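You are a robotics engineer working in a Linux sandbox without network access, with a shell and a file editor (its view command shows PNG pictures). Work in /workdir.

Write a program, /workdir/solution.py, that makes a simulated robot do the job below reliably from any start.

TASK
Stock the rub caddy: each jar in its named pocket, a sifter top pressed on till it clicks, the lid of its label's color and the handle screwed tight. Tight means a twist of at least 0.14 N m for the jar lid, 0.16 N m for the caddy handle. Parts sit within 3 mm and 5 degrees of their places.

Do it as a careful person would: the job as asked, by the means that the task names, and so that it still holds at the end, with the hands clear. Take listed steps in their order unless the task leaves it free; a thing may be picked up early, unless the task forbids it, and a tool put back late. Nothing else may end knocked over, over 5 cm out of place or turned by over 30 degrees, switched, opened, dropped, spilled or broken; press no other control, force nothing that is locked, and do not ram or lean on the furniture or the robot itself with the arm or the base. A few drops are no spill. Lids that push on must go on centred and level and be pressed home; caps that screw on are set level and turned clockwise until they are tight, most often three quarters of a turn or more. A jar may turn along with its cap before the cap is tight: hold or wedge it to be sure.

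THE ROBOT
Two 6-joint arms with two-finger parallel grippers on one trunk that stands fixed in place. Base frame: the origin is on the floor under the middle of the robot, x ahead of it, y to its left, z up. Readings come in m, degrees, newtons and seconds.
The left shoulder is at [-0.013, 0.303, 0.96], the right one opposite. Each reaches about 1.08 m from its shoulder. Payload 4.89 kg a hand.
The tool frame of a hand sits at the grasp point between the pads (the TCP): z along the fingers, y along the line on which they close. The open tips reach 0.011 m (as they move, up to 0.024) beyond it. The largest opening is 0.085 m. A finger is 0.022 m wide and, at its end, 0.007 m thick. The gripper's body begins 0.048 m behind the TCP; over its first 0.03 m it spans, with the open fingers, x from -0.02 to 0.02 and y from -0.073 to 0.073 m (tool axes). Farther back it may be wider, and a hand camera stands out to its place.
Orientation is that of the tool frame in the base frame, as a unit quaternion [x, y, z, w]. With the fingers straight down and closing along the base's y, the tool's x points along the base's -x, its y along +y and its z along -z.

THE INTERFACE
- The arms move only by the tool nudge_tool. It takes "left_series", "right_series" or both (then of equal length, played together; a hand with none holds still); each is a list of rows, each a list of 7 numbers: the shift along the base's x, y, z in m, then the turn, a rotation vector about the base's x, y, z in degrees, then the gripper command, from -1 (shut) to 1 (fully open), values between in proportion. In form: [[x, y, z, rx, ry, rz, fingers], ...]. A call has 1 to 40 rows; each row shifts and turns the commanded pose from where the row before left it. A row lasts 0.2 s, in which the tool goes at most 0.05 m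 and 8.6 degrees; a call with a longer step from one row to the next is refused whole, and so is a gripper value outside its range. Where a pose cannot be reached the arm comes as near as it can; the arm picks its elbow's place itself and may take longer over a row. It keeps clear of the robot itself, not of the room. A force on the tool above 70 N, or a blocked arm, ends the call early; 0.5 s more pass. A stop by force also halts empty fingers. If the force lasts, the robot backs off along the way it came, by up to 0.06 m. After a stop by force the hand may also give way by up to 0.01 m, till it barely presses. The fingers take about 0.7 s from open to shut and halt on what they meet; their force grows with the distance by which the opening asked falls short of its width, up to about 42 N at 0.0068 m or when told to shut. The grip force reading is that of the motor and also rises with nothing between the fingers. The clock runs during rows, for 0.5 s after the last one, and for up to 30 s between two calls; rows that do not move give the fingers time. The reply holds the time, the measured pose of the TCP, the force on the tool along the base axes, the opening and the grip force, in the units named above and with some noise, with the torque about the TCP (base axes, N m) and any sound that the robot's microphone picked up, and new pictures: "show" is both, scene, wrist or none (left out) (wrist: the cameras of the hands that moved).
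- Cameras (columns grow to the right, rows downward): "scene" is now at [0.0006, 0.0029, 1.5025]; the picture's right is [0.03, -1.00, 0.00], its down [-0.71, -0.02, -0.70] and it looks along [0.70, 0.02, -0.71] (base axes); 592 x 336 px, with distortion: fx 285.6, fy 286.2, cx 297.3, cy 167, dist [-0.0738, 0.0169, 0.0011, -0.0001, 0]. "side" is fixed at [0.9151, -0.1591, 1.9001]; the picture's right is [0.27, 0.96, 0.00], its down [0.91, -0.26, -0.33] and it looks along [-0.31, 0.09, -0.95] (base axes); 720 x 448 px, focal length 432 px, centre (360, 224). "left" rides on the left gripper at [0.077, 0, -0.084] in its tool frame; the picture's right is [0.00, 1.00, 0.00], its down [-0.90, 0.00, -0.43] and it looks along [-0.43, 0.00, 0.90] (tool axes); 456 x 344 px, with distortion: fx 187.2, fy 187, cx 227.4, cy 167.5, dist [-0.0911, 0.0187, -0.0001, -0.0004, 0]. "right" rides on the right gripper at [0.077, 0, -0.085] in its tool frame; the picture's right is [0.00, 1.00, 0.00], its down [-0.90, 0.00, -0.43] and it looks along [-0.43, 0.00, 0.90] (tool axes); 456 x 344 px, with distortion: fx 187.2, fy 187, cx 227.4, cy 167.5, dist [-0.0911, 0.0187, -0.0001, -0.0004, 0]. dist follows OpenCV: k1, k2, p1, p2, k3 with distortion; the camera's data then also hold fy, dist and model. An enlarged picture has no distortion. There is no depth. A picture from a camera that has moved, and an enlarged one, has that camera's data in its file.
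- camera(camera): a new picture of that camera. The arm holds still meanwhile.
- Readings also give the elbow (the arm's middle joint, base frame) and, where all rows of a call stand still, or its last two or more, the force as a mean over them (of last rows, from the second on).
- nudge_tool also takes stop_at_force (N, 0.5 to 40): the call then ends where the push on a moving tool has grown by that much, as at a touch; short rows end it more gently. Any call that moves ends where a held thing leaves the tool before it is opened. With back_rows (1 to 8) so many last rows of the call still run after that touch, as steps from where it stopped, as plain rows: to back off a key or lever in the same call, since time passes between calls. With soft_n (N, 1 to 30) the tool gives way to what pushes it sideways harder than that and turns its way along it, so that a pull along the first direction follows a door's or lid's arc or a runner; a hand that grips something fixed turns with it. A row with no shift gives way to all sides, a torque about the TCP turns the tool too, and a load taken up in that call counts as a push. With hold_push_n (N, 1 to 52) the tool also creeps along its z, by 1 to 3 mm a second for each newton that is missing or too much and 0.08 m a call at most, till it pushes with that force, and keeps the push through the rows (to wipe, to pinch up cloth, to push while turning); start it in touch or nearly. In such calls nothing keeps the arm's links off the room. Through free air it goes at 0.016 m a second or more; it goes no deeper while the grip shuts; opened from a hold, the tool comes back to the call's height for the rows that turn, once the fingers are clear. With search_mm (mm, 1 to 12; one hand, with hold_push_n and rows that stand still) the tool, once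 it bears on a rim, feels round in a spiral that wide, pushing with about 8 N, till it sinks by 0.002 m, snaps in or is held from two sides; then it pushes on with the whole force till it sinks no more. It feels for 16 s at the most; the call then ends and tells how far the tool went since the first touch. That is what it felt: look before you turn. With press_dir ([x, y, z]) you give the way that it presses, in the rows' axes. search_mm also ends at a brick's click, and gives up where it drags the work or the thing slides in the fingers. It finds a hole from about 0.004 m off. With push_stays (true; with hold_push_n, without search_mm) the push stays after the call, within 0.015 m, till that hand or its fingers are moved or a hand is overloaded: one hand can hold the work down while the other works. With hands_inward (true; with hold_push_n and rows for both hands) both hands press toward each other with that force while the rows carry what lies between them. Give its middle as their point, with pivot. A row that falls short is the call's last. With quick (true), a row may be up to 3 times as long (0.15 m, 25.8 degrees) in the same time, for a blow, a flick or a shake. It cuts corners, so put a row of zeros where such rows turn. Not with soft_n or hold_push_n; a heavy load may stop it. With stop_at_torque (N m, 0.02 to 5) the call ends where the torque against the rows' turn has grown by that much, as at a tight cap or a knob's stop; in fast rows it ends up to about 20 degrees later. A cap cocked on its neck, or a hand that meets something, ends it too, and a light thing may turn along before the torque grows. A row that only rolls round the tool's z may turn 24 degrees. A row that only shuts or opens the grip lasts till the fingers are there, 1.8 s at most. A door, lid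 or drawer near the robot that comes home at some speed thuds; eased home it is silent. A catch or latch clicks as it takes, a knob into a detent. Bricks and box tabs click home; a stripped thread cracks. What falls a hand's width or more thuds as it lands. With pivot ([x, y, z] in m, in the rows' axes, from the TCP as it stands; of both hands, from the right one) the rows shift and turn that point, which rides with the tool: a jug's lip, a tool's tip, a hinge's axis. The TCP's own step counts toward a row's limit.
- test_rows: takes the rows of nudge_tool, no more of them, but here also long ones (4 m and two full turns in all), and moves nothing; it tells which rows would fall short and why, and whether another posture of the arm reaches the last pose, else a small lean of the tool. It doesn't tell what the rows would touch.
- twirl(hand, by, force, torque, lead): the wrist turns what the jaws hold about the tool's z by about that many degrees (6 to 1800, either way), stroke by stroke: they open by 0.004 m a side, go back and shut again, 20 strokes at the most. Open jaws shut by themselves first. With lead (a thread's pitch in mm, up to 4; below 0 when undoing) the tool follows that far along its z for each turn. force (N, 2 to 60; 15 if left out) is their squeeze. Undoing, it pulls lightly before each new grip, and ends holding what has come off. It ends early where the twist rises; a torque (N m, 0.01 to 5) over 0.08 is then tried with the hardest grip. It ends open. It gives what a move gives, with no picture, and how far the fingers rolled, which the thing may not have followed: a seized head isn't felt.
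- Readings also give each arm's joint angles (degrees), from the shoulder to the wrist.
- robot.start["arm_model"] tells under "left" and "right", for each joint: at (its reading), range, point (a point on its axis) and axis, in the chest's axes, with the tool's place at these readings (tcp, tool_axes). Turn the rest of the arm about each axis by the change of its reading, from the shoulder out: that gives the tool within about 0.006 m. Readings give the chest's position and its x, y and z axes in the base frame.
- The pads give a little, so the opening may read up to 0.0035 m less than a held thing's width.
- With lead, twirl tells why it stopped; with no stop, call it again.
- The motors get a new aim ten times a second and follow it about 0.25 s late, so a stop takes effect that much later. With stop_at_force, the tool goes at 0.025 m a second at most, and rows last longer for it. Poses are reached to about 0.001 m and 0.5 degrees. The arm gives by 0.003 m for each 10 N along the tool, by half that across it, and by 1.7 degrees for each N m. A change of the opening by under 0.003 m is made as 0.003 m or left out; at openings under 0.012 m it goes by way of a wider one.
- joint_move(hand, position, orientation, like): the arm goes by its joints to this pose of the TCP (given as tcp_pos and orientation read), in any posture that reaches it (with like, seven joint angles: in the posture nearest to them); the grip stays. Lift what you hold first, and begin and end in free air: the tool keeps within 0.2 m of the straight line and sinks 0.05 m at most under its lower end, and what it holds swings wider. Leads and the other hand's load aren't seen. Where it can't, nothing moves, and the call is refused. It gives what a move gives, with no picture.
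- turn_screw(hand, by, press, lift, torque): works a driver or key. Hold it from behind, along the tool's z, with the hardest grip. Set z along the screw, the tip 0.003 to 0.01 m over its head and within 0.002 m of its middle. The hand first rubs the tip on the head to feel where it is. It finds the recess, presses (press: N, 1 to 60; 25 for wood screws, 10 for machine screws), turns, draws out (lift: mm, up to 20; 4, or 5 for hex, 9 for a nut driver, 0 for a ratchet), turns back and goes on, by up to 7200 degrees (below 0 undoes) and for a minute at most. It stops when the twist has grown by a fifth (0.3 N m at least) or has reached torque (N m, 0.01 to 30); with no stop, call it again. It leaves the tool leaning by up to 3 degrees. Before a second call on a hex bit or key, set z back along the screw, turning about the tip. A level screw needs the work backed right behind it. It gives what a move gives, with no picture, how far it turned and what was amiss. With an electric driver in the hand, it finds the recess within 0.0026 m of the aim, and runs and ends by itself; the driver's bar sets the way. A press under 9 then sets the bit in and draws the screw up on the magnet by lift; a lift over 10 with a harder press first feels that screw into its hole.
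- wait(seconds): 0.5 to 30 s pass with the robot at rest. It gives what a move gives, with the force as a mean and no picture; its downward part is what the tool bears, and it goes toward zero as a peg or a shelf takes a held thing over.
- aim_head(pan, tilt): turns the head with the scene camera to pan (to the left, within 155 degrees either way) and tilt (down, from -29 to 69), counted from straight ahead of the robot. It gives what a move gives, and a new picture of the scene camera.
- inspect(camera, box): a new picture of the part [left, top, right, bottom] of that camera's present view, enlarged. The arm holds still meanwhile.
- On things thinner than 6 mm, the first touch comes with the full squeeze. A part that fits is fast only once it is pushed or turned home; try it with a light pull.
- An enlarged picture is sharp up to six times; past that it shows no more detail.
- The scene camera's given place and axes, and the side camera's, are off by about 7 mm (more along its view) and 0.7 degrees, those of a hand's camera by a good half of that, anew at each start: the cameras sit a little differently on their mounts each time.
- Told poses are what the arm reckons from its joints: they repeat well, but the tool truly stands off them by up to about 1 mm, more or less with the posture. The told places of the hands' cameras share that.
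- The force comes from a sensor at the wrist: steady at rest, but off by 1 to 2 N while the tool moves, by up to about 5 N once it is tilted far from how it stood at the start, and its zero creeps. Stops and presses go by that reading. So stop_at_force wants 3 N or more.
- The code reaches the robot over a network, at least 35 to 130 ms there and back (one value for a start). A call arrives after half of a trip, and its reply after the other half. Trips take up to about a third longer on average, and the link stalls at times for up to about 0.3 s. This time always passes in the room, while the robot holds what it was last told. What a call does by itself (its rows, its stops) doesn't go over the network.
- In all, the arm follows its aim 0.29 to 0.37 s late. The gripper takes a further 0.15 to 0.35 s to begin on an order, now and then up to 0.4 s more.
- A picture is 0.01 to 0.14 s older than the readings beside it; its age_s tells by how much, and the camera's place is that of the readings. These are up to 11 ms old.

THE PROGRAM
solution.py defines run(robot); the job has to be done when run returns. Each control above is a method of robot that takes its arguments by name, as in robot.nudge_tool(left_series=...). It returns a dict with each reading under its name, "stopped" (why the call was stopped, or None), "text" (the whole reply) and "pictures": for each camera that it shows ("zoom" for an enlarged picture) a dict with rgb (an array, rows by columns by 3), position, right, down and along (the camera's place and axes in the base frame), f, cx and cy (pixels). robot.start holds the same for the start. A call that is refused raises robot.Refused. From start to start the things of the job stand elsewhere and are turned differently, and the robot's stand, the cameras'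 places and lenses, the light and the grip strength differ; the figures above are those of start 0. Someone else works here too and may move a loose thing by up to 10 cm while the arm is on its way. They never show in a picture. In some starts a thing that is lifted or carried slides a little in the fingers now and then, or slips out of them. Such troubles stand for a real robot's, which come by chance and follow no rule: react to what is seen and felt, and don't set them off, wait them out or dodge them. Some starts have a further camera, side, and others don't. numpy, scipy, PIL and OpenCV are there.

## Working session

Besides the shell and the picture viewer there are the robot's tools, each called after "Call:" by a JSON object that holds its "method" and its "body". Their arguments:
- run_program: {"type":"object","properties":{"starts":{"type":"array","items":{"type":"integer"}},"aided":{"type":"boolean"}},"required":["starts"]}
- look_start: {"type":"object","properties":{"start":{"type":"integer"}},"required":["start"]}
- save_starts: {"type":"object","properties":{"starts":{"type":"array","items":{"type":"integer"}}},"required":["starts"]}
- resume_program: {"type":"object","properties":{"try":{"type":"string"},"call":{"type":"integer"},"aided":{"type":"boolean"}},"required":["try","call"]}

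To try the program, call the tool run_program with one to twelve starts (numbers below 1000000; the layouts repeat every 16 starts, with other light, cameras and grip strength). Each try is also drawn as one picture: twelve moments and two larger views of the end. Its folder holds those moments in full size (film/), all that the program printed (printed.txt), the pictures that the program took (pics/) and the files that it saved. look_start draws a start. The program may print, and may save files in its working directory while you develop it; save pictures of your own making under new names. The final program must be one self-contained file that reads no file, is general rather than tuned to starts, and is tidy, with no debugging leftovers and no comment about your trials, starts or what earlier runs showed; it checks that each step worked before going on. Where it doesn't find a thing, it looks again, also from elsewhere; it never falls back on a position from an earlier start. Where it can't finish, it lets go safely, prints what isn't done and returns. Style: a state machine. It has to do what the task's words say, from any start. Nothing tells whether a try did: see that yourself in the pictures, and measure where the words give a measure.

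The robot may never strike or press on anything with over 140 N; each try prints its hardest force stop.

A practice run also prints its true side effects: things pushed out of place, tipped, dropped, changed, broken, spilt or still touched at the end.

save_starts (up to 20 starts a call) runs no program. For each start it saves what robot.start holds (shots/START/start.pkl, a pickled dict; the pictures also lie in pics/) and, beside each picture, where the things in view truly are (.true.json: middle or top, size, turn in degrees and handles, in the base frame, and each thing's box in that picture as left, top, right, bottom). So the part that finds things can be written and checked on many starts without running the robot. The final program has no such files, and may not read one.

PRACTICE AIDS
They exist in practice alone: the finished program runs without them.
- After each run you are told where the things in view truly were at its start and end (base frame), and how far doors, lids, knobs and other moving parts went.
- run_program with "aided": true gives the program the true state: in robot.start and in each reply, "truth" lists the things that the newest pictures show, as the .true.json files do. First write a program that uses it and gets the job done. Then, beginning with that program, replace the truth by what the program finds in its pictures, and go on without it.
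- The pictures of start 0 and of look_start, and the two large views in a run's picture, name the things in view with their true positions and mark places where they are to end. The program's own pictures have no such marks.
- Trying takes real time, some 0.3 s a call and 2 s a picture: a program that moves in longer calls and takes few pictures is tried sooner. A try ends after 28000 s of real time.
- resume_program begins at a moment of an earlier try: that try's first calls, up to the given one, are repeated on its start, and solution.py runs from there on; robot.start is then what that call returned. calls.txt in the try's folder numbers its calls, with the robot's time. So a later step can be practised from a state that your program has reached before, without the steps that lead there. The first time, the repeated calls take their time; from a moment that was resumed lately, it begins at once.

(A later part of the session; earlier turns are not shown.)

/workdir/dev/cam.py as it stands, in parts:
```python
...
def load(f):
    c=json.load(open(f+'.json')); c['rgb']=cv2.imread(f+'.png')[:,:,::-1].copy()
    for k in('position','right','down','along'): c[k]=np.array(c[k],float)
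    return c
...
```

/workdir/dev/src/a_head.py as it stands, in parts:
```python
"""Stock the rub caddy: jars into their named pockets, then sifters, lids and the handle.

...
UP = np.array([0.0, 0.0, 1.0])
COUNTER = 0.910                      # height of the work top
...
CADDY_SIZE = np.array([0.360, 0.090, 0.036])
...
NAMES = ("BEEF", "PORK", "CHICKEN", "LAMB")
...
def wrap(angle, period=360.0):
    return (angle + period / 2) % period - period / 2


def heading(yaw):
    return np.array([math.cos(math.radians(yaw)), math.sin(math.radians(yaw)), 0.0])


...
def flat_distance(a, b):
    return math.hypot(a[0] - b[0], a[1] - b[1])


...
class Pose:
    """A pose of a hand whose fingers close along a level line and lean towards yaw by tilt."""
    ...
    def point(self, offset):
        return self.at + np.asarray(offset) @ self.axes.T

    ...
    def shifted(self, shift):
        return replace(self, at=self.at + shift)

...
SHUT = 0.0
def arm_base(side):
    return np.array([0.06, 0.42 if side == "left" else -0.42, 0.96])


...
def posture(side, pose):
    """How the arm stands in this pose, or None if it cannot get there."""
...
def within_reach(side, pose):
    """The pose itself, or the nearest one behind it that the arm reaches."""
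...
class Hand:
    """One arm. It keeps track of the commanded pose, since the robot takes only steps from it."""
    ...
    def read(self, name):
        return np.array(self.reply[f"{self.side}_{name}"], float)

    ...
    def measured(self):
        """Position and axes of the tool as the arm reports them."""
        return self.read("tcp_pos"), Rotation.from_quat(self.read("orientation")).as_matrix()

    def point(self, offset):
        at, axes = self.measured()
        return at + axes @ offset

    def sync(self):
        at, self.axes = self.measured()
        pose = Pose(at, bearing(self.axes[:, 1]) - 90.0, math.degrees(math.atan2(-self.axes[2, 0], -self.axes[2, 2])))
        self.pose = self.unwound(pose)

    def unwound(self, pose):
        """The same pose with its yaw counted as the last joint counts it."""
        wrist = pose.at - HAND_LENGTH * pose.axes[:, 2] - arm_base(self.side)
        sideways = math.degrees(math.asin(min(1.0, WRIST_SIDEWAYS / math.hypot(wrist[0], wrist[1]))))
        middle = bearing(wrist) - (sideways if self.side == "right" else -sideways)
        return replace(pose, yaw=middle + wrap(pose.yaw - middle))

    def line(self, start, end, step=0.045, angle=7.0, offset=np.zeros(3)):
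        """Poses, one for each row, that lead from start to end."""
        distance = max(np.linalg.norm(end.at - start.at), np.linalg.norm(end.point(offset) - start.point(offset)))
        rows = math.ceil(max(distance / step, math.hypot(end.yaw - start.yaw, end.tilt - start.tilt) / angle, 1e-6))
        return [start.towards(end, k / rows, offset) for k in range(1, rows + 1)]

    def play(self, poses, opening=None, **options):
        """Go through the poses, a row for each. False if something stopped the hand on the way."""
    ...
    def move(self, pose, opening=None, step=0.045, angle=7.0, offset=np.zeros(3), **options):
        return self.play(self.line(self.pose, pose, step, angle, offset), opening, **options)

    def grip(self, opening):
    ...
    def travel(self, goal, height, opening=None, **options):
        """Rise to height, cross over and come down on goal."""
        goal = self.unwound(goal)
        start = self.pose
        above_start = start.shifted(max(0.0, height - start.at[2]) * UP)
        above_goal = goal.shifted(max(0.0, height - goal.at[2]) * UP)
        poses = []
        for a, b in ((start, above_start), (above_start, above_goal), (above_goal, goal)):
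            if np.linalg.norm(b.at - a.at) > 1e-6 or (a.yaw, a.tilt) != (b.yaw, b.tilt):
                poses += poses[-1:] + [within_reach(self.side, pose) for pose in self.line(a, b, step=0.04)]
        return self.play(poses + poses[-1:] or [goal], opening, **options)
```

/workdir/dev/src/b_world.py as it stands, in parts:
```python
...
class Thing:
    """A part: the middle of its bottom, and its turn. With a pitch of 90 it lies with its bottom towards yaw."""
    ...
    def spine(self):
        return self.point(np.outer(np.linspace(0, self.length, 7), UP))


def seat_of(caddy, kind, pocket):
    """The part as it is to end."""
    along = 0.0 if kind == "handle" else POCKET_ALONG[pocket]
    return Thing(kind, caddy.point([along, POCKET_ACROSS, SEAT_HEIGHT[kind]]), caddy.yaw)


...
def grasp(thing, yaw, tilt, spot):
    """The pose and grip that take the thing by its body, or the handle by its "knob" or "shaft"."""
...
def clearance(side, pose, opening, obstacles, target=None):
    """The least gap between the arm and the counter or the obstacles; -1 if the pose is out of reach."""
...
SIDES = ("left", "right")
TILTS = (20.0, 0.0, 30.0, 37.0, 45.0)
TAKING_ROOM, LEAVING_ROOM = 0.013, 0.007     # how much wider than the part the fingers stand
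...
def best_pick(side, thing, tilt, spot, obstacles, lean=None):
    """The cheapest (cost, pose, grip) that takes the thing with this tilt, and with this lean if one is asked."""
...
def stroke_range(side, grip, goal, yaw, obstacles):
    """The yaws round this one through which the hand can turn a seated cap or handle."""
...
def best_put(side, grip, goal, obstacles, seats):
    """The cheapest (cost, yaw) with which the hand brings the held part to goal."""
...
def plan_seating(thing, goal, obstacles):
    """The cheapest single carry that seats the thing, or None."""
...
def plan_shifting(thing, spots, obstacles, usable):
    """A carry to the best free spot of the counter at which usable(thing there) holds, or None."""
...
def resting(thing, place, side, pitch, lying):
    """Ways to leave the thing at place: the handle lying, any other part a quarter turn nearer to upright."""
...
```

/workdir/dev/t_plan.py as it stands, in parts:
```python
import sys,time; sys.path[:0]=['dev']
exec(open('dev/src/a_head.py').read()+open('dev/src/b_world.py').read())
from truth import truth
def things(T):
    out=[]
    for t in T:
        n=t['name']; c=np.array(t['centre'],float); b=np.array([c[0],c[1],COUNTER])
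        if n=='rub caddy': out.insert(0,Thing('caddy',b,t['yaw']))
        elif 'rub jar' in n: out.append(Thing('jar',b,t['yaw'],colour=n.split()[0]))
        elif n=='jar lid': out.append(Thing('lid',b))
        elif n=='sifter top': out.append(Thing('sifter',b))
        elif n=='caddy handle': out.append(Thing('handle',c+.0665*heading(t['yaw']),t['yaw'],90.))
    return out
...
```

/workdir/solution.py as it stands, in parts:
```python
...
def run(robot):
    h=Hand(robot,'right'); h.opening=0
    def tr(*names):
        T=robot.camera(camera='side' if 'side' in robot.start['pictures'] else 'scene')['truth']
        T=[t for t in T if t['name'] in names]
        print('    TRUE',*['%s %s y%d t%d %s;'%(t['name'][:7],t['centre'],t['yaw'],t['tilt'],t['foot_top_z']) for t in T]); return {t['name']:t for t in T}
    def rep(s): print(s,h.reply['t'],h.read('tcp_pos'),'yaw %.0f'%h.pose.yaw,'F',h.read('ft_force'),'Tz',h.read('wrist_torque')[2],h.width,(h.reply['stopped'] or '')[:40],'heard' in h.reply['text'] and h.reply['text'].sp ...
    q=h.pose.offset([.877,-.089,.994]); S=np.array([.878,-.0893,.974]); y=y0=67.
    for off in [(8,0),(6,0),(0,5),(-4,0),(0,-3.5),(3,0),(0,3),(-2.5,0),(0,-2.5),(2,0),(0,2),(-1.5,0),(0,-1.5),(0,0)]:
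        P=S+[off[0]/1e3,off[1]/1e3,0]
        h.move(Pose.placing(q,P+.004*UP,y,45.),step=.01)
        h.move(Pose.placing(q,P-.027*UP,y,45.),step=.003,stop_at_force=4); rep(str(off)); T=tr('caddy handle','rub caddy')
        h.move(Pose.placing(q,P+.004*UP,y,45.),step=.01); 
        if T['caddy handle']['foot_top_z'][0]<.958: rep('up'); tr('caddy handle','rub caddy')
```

```bash
cd /workdir/dev/src && python - <<'E'
s=open('a_head.py').read()
s=s.replace('''        at, axes = self.measured()
        if np.linalg.norm(at - self.pose.at) > 0.0015 or Rotation.from_matrix(axes @ self.axes.T).magnitude() > 0.014:
            self.sync()
        return True
''','''        at, axes = self.measured()
        swing = Rotation.from_matrix(axes @ self.axes.T).as_rotvec()
        if np.linalg.norm(at - self.pose.at) > 0.0015 or np.linalg.norm(swing) > 0.014:
            self.sync()
        else:
            self.pose = self.pose.shifted(0.3 * (at - self.pose.at))
            self.axes = Rotation.from_rotvec(0.3 * swing).as_matrix() @ self.axes
        return True
''')
s=s.replace('''        return self.play(self.line(self.pose, pose, step, angle, offset), opening, **options)
''','''        pose = replace(pose, yaw=self.pose.yaw + self.unwound(pose).yaw - self.unwound(self.pose).yaw)
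        return self.play(self.line(self.pose, pose, step, angle, offset), opening, **options)
''')
s=s.replace('''        goal = self.unwound(goal)
        start = self.pose
''','''        start, goal = self.unwound(self.pose), self.unwound(goal)
''')
open('a_head.py','w').write(s)
E
cat > d_job.py <<'E'

# ---------------------------------------------------------------------------------------------- the job

TRAVEL_FLOOR = COUNTER + 0.140       # nothing that is carried hangs lower than this
DOWN = [0.0, 0.0, -1.0]
TIGHT = 0.27                         # N m; the sensor's scatter leaves this well over what is asked
# Where a part's bottom is, above its seat, when it first meets what it goes on and when it is well on it.
MEETS = {"jar": 0.024, "sifter": 0.007, "lid": 0.016, "handle": 0.014}
ENTERED = {"jar": 0.003, "sifter": 0.004, "lid": 0.009, "handle": 0.009}
# Shifts of the aim (ahead, to the left) for tries after the first.
AIM_SHIFTS = 0.0014 * np.array([(0, 0), (0, 0), (0, 1), (0, -1), (1, 0), (-1, 0), (1, 1.5), (1, -1.5), (-1, 1.5), (-1, -1.5)])


@dataclass(eq=False)
class Step:
    kind: str
    pocket: int
    done: bool = False
    setbacks: int = 0


class Job:
    """The state machine. Each state is a method that returns the next one."""

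    def __init__(self, robot):
        self.robot = robot
        self.hands = {side: Hand(robot, side) for side in SIDES}
        self.eyes = Eyes(robot)
        self.steps = [Step(kind, pocket) for kind in ("jar", "sifter", "lid") for pocket in range(4)] + [Step("handle", 0)]
        self.hand = None                 # the hand at work; the other one is parked
        self.caddy = None
        self.loose = []                  # the parts that lie about
        self.area = None                 # outline of the part of the counter that they came from
        self.step = self.part = self.plan = self.grip = self.goal = None
        self.aims = 0
        self.searches = 0

    def run(self):
        state = self.find_caddy
        while state:
            state = state()

    # ------------------------------------------------------------------ bookkeeping

    def title(self, step):
        return "the handle" if step.kind == "handle" else f"the {step.kind} of pocket {self.eyes.pocket_name(step.pocket)}"

    def say(self, text):
        print(f"[{max(hand.reply['t'] for hand in self.hands.values()):5.0f} s] {text}")

    def setback(self, text):
        self.step.setbacks += 1
        self.say(f"{self.title(self.step)}: {text}")

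    def obstacles(self, without=None, full=False):
        seated = [seat_of(self.caddy, step.kind, step.pocket) for step in self.steps
                  if step.done or full and step.kind != "handle"]
        return [self.caddy] + seated + [thing for thing in self.loose if thing is not without]

    def open_steps(self):
        """The steps that are due: those of the earliest kind that can still be tried."""
        for kind, needs in (("jar", None), ("sifter", "jar"), ("lid", "sifter"), ("handle", None)):
            ready = {step.pocket for step in self.steps if step.kind == needs and step.done}
            steps = [step for step in self.steps if step.kind == kind and not step.done and step.setbacks < 7
                     and (needs is None or step.pocket in ready)]
            if steps:
                return steps
        return []

    def parts_for(self, step):
        colour = self.eyes.pocket_colour(step.pocket) if step.kind in ("jar", "lid") else ""
        return [thing for thing in self.loose if (thing.kind, thing.colour) == (step.kind, colour)]

    def free_spots(self, thing):
        """Places of the counter to leave a thing at, the handiest first."""
        middle = np.mean(self.area, axis=0)
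        spots = [np.array([*(middle + shift), COUNTER]) for shift in itertools.product(np.arange(-0.4, 0.41, 0.025), repeat=2)
                 if cv2.pointPolygonTest(self.area, tuple(map(float, middle + shift)), True) > thing.length / 2 * (thing.kind == "handle")]
        others = self.obstacles(thing)
        room = np.min([other.gap(np.array(spots) + 0.005 * UP) for other in others], axis=0) if spots else []
        ranked = [(flat_distance(spot, middle) - 4 * min(gap, 0.085), index) for index, (spot, gap) in enumerate(zip(spots, room)) if gap > 0.05]
        return [spots[index] for _, index in sorted(ranked)[:30]]

    # ------------------------------------------------------------------ moves that several states share

    def park(self, hand):
        place = arm_base(hand.side) + [0.30, 0.0, 0.31]
        hand.travel(Pose(place, 0.0, 0.0), place[2])

    def use(self, side):
        if self.hand is not self.hands[side]:
            if self.hand:
                self.park(self.hand)
            self.hand = self.hands[side]
        if side not in self.eyes.mounts:
            self.eyes.calibrate(self.hand, self.caddy)
        return self.hand

    def carry(self, pose):
        """Take the held part to pose, over everything on the counter. False if it is lost on the way."""
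        hangs = max(0.03, float(np.linalg.norm(self.grip.offset)))
        arrived = self.hand.travel(pose, TRAVEL_FLOOR + hangs)
        return arrived and self.holding()

    def holding(self):
        return abs(self.hand.width - self.grip.width) < 0.005

    def let_go(self):
        self.hand.grip(self.grip.width + LEAVING_ROOM)
        self.hand.sync()

    def rise(self, height):
        self.hand.travel(self.hand.pose.shifted(height * UP), 0.0)

    # ------------------------------------------------------------------ states

    def find_caddy(self):
        for hand in self.hands.values():
            self.park(hand)
        self.caddy = self.eyes.find_caddy(self.hands)
        if self.caddy is None:
            self.say("the caddy is nowhere to be seen")
            return self.finish
        return self.survey

    def survey(self, wide=False):
        """Look over the counter round the caddy and list the loose parts."""
        views = []
        for side, pose in survey_poses(self.caddy, wide, self.hand.side if self.hand else None):
            hand = self.use(side)
            hand.travel(pose, pose.at[2], opening=SHUT)
            views.append(self.eyes.view(hand))
        self.caddy = self.eyes.caddy_in(views, self.caddy) or self.caddy
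        self.loose = self.eyes.parts_in(views, self.obstacles()[:len(self.obstacles()) - len(self.loose)])
        if self.area is None:
            corners = self.caddy.point(np.array(list(itertools.product((-0.5, 0.5), (-0.5, 0.5), (0,)))) * CADDY_SIZE)
            points = np.vstack([corners] + [thing.middle for thing in self.loose])[:, :2]
            self.area = cv2.convexHull(points.astype(np.float32))[:, 0]
        return self.choose

    def search(self):
        return self.survey(wide=True)

    def choose(self):
        """Pick the next carry."""
        steps = self.open_steps()
        if not steps:
            return self.finish
        if not any(step.done for step in self.steps) and self.plan_clearing(steps[0]):
            return self.fetch
        pairs = [(step, part) for step in steps for part in self.parts_for(step)]
        if not pairs:
            self.step = steps[0]
            self.setback("not found, looking again")
            self.step.setbacks += 2
            return self.search
        for relay in (False, True):
            options = []
            for step, part in pairs:
                if step.kind == "sifter" and step is not pairs[0][0] and not relay and options:
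                    break
                plan = self.plan_for(step, part, relay)
                if plan:
                    switch = 0.4 * (self.hand.side != plan.side)
                    options.append((plan.cost + switch + step.setbacks, len(options), step, part, plan))
            if options:
                self.step, self.part, self.plan = min(options)[2:]
                return self.fetch
        self.step = pairs[0][0]
        self.setback("the hands cannot get at it")
        self.step.setbacks += 2
        return self.search

    def plan_for(self, step, part, relay):
        goal = seat_of(self.caddy, step.kind, step.pocket)
        obstacles = self.obstacles(part)
        if not relay:
            return plan_seating(part, goal, obstacles)
        upside_down = abs(part.pitch) > 120
        return plan_shifting(part, self.free_spots(part), obstacles, lambda there: upside_down or plan_seating(there, goal, obstacles))

    def plan_clearing(self, step):
        """Plan to move a part that the jars would shut in, while the caddy is still empty."""
        for part in self.loose:
            if part.kind == "jar" or flat_distance(part.middle, self.caddy.at) > 0.33 or step.setbacks > 2:
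                continue
            shut_in = self.obstacles(part, full=True)
            shut_in = [thing for thing in shut_in if thing not in self.loose]
            if not reachable(part, shut_in):
                plan = plan_shifting(part, self.free_spots(part), self.obstacles(part), lambda there: reachable(there, shut_in))
                if plan:
                    self.step, self.part, self.plan = step, part, plan
                    return True
        return False

    def fetch(self):
        """Go to the part, measure it from close by, and take it."""
        plan, part = self.plan, self.part
        hand = self.use(plan.side)
        opening = plan.grip.width + TAKING_ROOM
        hover = plan.pick.shifted((0.058 if part.kind == "jar" else 0.045) * UP)
        above = replace(hover, at=np.array([*hover.at[:2], TRAVEL_FLOOR + 0.06]))
        hand.travel(above, above.at[2], opening=opening)
        if self.eyes.refresh(hand, self.loose, self.obstacles()[:len(self.obstacles()) - len(self.loose)]):
            self.say("something has been moved")
            return self.choose
        if not hand.travel(hover, 0.0):
            self.setback("the hand met something on its way")
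            return self.survey
        seen = self.eyes.measure(hand, part)
        if seen is None:
            self.setback("the part is not where it was")
            return self.survey
        moved = flat_distance(seen.middle, part.middle)
        yaw = plan.pick.yaw + (wrap(seen.yaw - part.yaw, 90.0) if part.kind == "jar" or not part.upright else 0.0)
        part.at, part.yaw, part.pitch = seen.at, seen.yaw, seen.pitch
        if moved > 0.008:
            self.step.setbacks += 0.5
            return self.choose
        pick, self.grip = grasp(part, yaw, plan.pick.tilt, plan.spot)
        hand.travel(pick.shifted((hand.pose.at[2] - pick.at[2] - 0.01) * UP), 0.0)
        if not hand.move(pick, step=0.005, stop_at_force=7):
            self.setback("the fingers met something on the way down")
            self.rise(0.06)
            return self.survey
        hand.grip(SHUT)
        if not self.holding():
            self.setback(f"the fingers closed to {hand.width * 1000:.0f} mm")
            hand.grip(opening)
            self.rise(0.06)
            return self.survey
        at, axes = hand.measured()
        self.grip = replace(self.grip, offset=(part.at - at) @ axes * [1, 0, 1])
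        self.loose.remove(part)
        self.aims = 0
        return self.aim if plan.seats else self.put_down

    def aim(self):
        """Bring the part near its seat and measure both."""
        step, hand = self.step, self.hand
        goal = seat_of(self.caddy, step.kind, step.pocket)
        gap = MEETS[step.kind] + (0.014 if step.kind in ("jar", "handle") else 0.045)
        look = self.grip.pose(goal.at + gap * UP, self.plan.yaw, max(0.0, 20.0 - self.grip.lean))
        if not (self.carry(look) if self.aims == 0 else hand.travel(look, 0.0) and self.holding()):
            return self.lost
        grip = self.eyes.measure_grip(hand, self.part, self.grip)
        self.goal = self.eyes.measure_seat(hand, self.caddy, step, self.obstacles())
        if self.goal is None:
            self.setback("its seat is not where it was")
            return self.set_aside
        self.grip = grip or self.grip
        seated = self.grip.pose(self.goal.at, self.plan.yaw)
        if clearance(hand.side, seated, self.grip.width + LEAVING_ROOM, self.obstacles()) < 0.0005:
            self.setback("the part has slid too far in the fingers")
            return self.set_aside
        return self.insert

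    def insert(self):
        """Lower the part onto its seat, and feel whether it went on."""
        kind, hand, grip = self.step.kind, self.hand, self.grip
        yaw = self.plan.yaw + (wrap(self.goal.yaw - self.plan.yaw, 90.0) if kind == "jar" else 0.0)
        ahead = heading(yaw)
        seat = self.goal.at + AIM_SHIFTS[self.aims] @ np.array([ahead, heading(yaw + 90)])
        rim = seat + MEETS[kind] * UP
        if kind in ("sifter", "lid"):
            # With its near edge dipped, a cap hooks round the neck and draws it to the middle as it is levelled.
            way = [grip.pose(rim + 0.001 * (forward * ahead + up * UP), yaw, dip) for forward, up, dip in (
                (-4, 10, 12), (-4, 4, 12), (-4, 1.2, 12), (-2, 1.2, 12), (0, 1.2, 12), (2, 1.1, 12), (2, 0.8, 12),
                (2, -0.3, 8), (1.5, -1.3, 4), (1, -2.2, 0), (0, -3, 0))]
            hand.travel(way[0], 0.0)
            hand.play(way)
        else:
            above = grip.pose(rim + 0.005 * UP, yaw)
            hand.travel(above, 0.0)
            for _ in range(2):
                if flat_distance(hand.point(grip.offset), rim) > 0.0005:
                    hand.sync()
                    hand.move(above)
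        hand.move(grip.pose(seat - 0.002 * UP, yaw), step=0.003, stop_at_force=10 if kind == "jar" else 5)
        if not self.holding():
            return self.lost
        height = hand.point(grip.offset)[2] - seat[2]
        if height < ENTERED[kind]:
            return {"jar": self.check, "sifter": self.press}.get(kind, self.screw)
        self.say(f"{self.title(self.step)}: stopped {height * 1000:.1f} mm above its seat")
        hand.move(hand.pose.shifted((MEETS[kind] + 0.008 - min(height, MEETS[kind])) * UP), step=0.006)
        self.aims += 1
        if self.aims < len(AIM_SHIFTS):
            return self.aim
        self.setback("it does not go on")
        self.step.setbacks += 2
        return self.set_aside

    def press(self):
        """Press the sifter till it clicks."""
        hand = self.hand
        for force in (24, 32):
            hand.move(hand.pose.shifted(-0.022 * UP), step=0.0015, stop_at_force=force)
            if "snap" in hand.reply["text"] or "click" in hand.reply["text"]:
                return self.check
        self.setback("no click")
        return self.check

    def screw(self):
        """Turn the lid or handle clockwise, stroke by stroke, till it is tight."""
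        hand, grip = self.hand, self.grip
        axis = hand.point(grip.offset)
        yaw = hand.unwound(hand.pose).yaw
        low, high = stroke_range(hand.side, grip, replace(self.goal, at=np.array([*axis[:2], self.goal.at[2]])), yaw, self.obstacles())
        if yaw - low < 60:
            hand.move(grip.pose(axis, high), offset=grip.offset)
        turned = 0.0
        while turned < (2400 if self.step.kind == "handle" else 1000):
            start = hand.pose.yaw
            free = hand.move(grip.pose(np.array([*axis[:2], hand.point(grip.offset)[2]]), low), angle=5.0, offset=grip.offset,
                             hold_push_n=7, press_dir=DOWN, stop_at_torque=0.2)
            turned += max(10.0, start - hand.pose.yaw)
            if not self.holding():
                return self.lost
            axis[2] = min(axis[2], hand.point(grip.offset)[2])
            self.let_go()
            if not free and self.tighten(axis, low):
                self.say(f"{self.title(self.step)}: tight after {turned:.0f} degrees")
                return self.check
            hand.move(grip.pose(axis, high), offset=grip.offset)
            hand.grip(SHUT)
        self.setback("it does not get tight")
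        return self.check

    def twist(self, axis):
        """The torque about the vertical through axis."""
        hand = self.hand
        return float(hand.read("wrist_torque")[2] + np.cross(hand.read("tcp_pos") - axis, hand.read("ft_force"))[2])

    def tighten(self, axis, low):
        """Turn on in small steps; true if the twist, against that of the open hand, shows it to be tight."""
        hand, grip = self.hand, self.grip
        hand.move(grip.pose(axis, max(hand.pose.yaw, low + 25)), offset=grip.offset)
        yaw, idle = hand.pose.yaw, self.twist(axis)
        hand.grip(SHUT)
        for _ in range(10):
            yaw -= 2.0
            hand.move(grip.pose(axis, yaw), offset=grip.offset)
            twist = self.twist(axis)
            if twist - idle > TIGHT + 0.03:
                break
        self.let_go()
        self.say(f"   twist {twist - idle:.2f} / {twist - self.twist(axis):.2f}")
        return twist - self.twist(axis) > TIGHT - 0.04

    def check(self):
        """Let go, and see whether the part sits as it should."""
        step, hand = self.step, self.hand
        if hand.opening == SHUT:
            self.let_go()
        self.rise(0.055)
        if self.eyes.is_seated(hand, self.caddy, step, self.obstacles()):
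            step.done = True
            self.say(f"{self.title(step)}: done")
            return self.choose
        self.setback("it does not sit as it should")
        return self.survey

    def set_aside(self):
        """Find a free place for the held part."""
        part, hand = self.part, self.hand
        for place in self.free_spots(part):
            for goal in resting(part, place, hand.side, -90.0, True):
                if min(other.gap(goal.spine()).min() for other in self.obstacles()) > part.radius + 0.02:
                    _, yaw = best_put(hand.side, self.grip, goal, self.obstacles(), False)
                    if yaw is not None:
                        self.plan = replace(self.plan, goal=replace(goal, yaw=yaw), yaw=yaw, seats=False)
                        return lambda: self.put_down() and self.survey
        pitch = self.plan.pick.tilt - self.plan.grip.lean
        self.plan = replace(self.plan, goal=replace(part, yaw=self.plan.pick.yaw, pitch=pitch), yaw=self.plan.pick.yaw)
        return lambda: self.put_down() and self.survey

    def put_down(self):
        """Leave the held part on the counter."""
        hand, goal = self.hand, self.plan.goal
        if not self.carry(self.grip.pose(goal.at + 0.025 * UP, goal.yaw, goal.pitch)):
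            return self.lost
        self.grip = self.eyes.measure_grip(hand, self.part, self.grip) or self.grip
        hand.move(self.grip.pose(goal.at - 0.001 * UP, goal.yaw, goal.pitch), step=0.004, stop_at_force=4)
        self.let_go()
        self.rise(0.05)
        self.loose.append(goal)
        return self.choose

    def lost(self):
        """The part has left the fingers, or the hand has met something."""
        if self.holding():
            self.setback("the hand met something on its way")
            self.rise(0.04)
            return self.set_aside
        self.setback("the part has slipped out of the fingers")
        self.rise(0.05)
        return self.survey

    def finish(self):
        if self.hand:
            self.park(self.hand)
        undone = [self.title(step) for step in self.steps if not step.done]
        self.say("not done: " + ", ".join(undone) if undone else "the caddy is stocked")
        return None


def reachable(thing, obstacles):
    spot = "shaft" if thing.kind == "handle" else "body"
    return any(best_pick(side, thing, tilt, spot, obstacles)[0] < 1.6 for tilt in TILTS for side in SIDES)


def survey_poses(caddy, wide, side_at_work):
    """(side, pose) pairs from which the hand cameras see the counter round the caddy."""
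    facing = caddy.yaw + 90 if heading(caddy.yaw + 90) @ caddy.at > 0 else caddy.yaw - 90
    places = [(-0.12, along, 0.0) for along in (-0.24, 0.0, 0.24)]
    if wide:
        places = [(-0.20, -0.36, -15.0), (-0.05, -0.14, -10.0), (-0.24, 0.0, 0.0), (-0.05, 0.14, 10.0), (-0.20, 0.36, 15.0)]
    if side_at_work == "left":
        places.reverse()
    poses = []
    for ahead, along, swing in places:
        wish = Pose(caddy.at + ahead * heading(facing) + along * heading(facing + 90) + 0.30 * UP, facing + swing, 0.0)
        misses = {side: flat_distance(within_reach(side, wish).at, wish.at) + (posture(side, within_reach(side, wish)) is None)
                  - 0.04 * (side == side_at_work) for side in SIDES}
        side_at_work = min(SIDES, key=misses.get)
        poses.append((side_at_work, within_reach(side_at_work, wish)))
    return poses


def run(robot):
    Job(robot).run()
E
cat > c_truth.py <<'E'

import pickle
LOG=[]
def things(T):
    out=[]
    for t in T:
        n=t['name']; c=np.array(t.get('centre',[0,0,0]),float); b=np.array([c[0],c[1],t.get('foot_top_z',[0])[0]])
        if n=='rub caddy': out.append(Thing('caddy',b,t['yaw']))
        elif 'rub jar' in n: out.append(Thing('jar',b,t['yaw'],colour={'beef':'red','pork':'blue','chicken':'yellow','lamb':'green'}[n.split()[0]]))
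        elif n=='jar lid': out.append(Thing('lid',b))
        elif n=='sifter top': out.append(Thing('sifter',b))
        elif n=='caddy handle': out.append(Thing('handle',c+.0665*heading(t['yaw']),t['yaw'],90.))
    return out
class Eyes:
    def __init__(s,robot): s.robot=robot; s.mounts={}; s.n=0; s.handle=None
    def pocket_name(s,p): return NAMES[p]
    def pocket_colour(s,p): return ('red','blue','yellow','green')[p]
    def log(s,tag,hand,r,key,**k):
        p=dict(r['pictures'][key]); p['rgb']=cv2.imencode('.png',p['rgb'])[1]
        pickle.dump(dict(tag=tag,side=hand.side if hand else None,pic=p,reply={a:b for a,b in r.items() if a not in('pictures','text')},**k),open('log%03d.pkl'%s.n,'wb')); s.n+=1
    def shot(s,tag,hand,**k):
        r=s.robot.camera(camera=hand.side); s.log(tag,hand,r,hand.side,**k); s.pic=r['pictures'][hand.side]; return r
    def px(s,p,P):
        d=np.asarray(P)-p['position']; z=d@p['along']; x=d@p['right']/z; y=d@p['down']/z; r=x*x+y*y; k=1+p['dist'][0]*r+p['dist'][1]*r*r
        return np.array([p['f']*x*k+p['cx'],p['fy']*y*k+p['cy']]),z
    def zoom(s,tag,hand,P,rad,**k):
        r=s.robot.camera(camera=hand.side); p=r['pictures'][hand.side]; s.log(tag+'_full',hand,r,hand.side,**k)
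        c,z=s.px(p,P); h=rad*p['f']/z; w=h*456/344
        c=np.clip(c,[w,h],[456-w,344-h])
        z=s.robot.inspect(camera=hand.side,box=[int(c[0]-w),int(c[1]-h),int(c[0]+w),int(c[1]+h)]); z.setdefault('truth',r['truth']); s.log(tag,hand,z,'zoom',full_truth=r['truth'],**k); return r
    def find_caddy(s,hands):
        r=s.robot.camera(camera='scene'); s.log('scene',None,r,'scene')
        return [t for t in things(r['truth']+s.robot.start['truth']) if t.kind=='caddy'][0]
    def calibrate(s,hand,caddy):
        s.mounts[hand.side]=1
        facing = caddy.yaw + 90 if heading(caddy.yaw + 90) @ caddy.at > 0 else caddy.yaw - 90
        u=heading(facing+90)*np.clip((arm_base(hand.side)-caddy.at)@heading(facing+90),-.1,.1)
        for sw,tilt,op,z in((-35,10,.085,.21),(35,10,.044,.21),(0,30,.02,.18)):
            hand.travel(within_reach(hand.side,Pose(caddy.at+u+z*UP-.04*heading(facing+sw),facing+sw,tilt)),COUNTER+.2,opening=op)
            s.zoom('calib',hand,hand.point([0,0,0]),max(.03,op*.55),opening=op)
    def view(s,hand):
        r=s.shot('survey',hand); return r
    def caddy_in(s,views,caddy): return [t for v in views for t in things(v['truth']) if t.kind=='caddy'][0]
    def colour(s,p,t):
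        c,z=s.px(p,t.point([0,0,.02])); c=c.round().astype(int)
        if not(0<=c[0]<456 and 0<=c[1]<344): return ''
        r,g,b=p['rgb'][c[1],c[0]].astype(float); m={'red':r-1.3*max(g,b),'green':g-max(r,b),'blue':b-max(r,g),'yellow':min(r,g)-b-30}
        k=max(m,key=m.get); return k if m[k]>15 else ''
    def parts_in(s,views,fixed):
        out=[]
        for v in views:
            for t in things(v['truth']):
                if t.kind=='caddy' or t.at[2]>.915 and fixed[0].gap(t.at[None])[0]<.09 and t.kind!='handle' or t.at[2]<.85: continue
                if t.kind=='lid':
                    t.colour=s.colour(list(v['pictures'].values())[0],t)
                    if not t.colour: continue
                if not any(o.kind==t.kind and flat_distance(o.middle,t.middle)<.01 for o in out): out.append(t)
        print('found',[(t.kind,t.colour) for t in out] if len(out)!=13 else 13); return out
    def refresh(s,hand,loose,fixed):
        r=s.shot('above',hand); return False
    def measure(s,hand,part):
        r=s.zoom('part',hand,part.middle,.045 if part.kind!='handle' else .085,kind=part.kind,colour=part.colour,at=part.at,yaw=part.yaw,pitch=part.pitch)
        c=[t for t in things(r['truth']) if t.kind==part.kind and flat_distance(t.middle,part.middle)<.02]
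        if not c: return None
        t=c[0]
        if t.kind=='handle':
            y=min((t.yaw+k*90 for k in range(4)),key=lambda y:abs(wrap(y-(part.yaw if part.pitch>0 else part.yaw+180))))
            if abs(wrap(y-part.yaw,180))>8: y=part.yaw if part.pitch>0 else part.yaw+180
            m=t.middle; m[2]=max(m[2],.92); t=Thing('handle',m+.0665*heading(y),y,90.)
            if part.pitch<0: t.yaw+=180; t.pitch=-90.
        return t
    def measure_grip(s,hand,part,grip):
        held=Thing(part.kind,hand.point(grip.offset),hand.pose.yaw,hand.pose.tilt-grip.lean)
        r=s.zoom('grip',hand,held.middle,{'jar':.05,'handle':.075}.get(part.kind,.03),kind=part.kind,colour=part.colour,offset=grip.offset,lean=grip.lean)
        c=[t for t in r['truth'] if 'centre' in t and np.linalg.norm(np.array(t['centre'])-held.middle)<.02]
        if c:
            e=np.array(c[0]['centre'])-held.middle; print('      in hand',part.kind,(e*1e3).round(1),'tilt',c[0]['tilt'])
            if np.linalg.norm(e)>.0012: return replace(grip,offset=grip.offset+e@hand.pose.axes)
    def measure_seat(s,hand,caddy,step,obstacles):
        g=seat_of(caddy,step.kind,step.pocket)
        r=s.zoom('seat',hand,g.at+{'jar':.024,'sifter':-.035,'lid':.016,'handle':.01}[step.kind]*UP,{'lid':.035,'sifter':.045}.get(step.kind,.07),kind=step.kind,pocket=step.pocket,caddy=(caddy.at,caddy.yaw))
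        T=things(r['truth']); c=[t for t in T if t.kind=='caddy'][0]; caddy.at,caddy.yaw=c.at,c.yaw
        g=seat_of(caddy,step.kind,step.pocket)
        if step.kind in('sifter','lid'):
            j=[t for t in T if t.kind==('jar' if step.kind=='sifter' else 'sifter') and flat_distance(t.at,g.at)<.01 and t.at[2]<1.02]
            if not j: return None
            g.at[:2]=j[0].at[:2]
        return g
    def is_seated(s,hand,caddy,step,obstacles):
        g=seat_of(caddy,step.kind,step.pocket)
        r=s.zoom('check',hand,g.middle,{'jar':.055,'handle':.09}.get(step.kind,.04),kind=step.kind,pocket=step.pocket,caddy=(caddy.at,caddy.yaw))
        T=things(r['truth']); c=[t for t in T if t.kind=='caddy'][0]; print('      caddy',c.at,c.yaw,[(t['centre'],t['foot_top_z'],t['tilt']) for t in r['truth'] if 'centre' in t and np.linalg.norm(np.array(t['centre'])-g.middle)<.005 ])
        return True
E
cd /workdir && cat dev/src/a_head.py dev/src/b_world.py dev/src/c_truth.py dev/src/d_job.py > solution.py && python -c "import solution"
```

```text
(no output)
```

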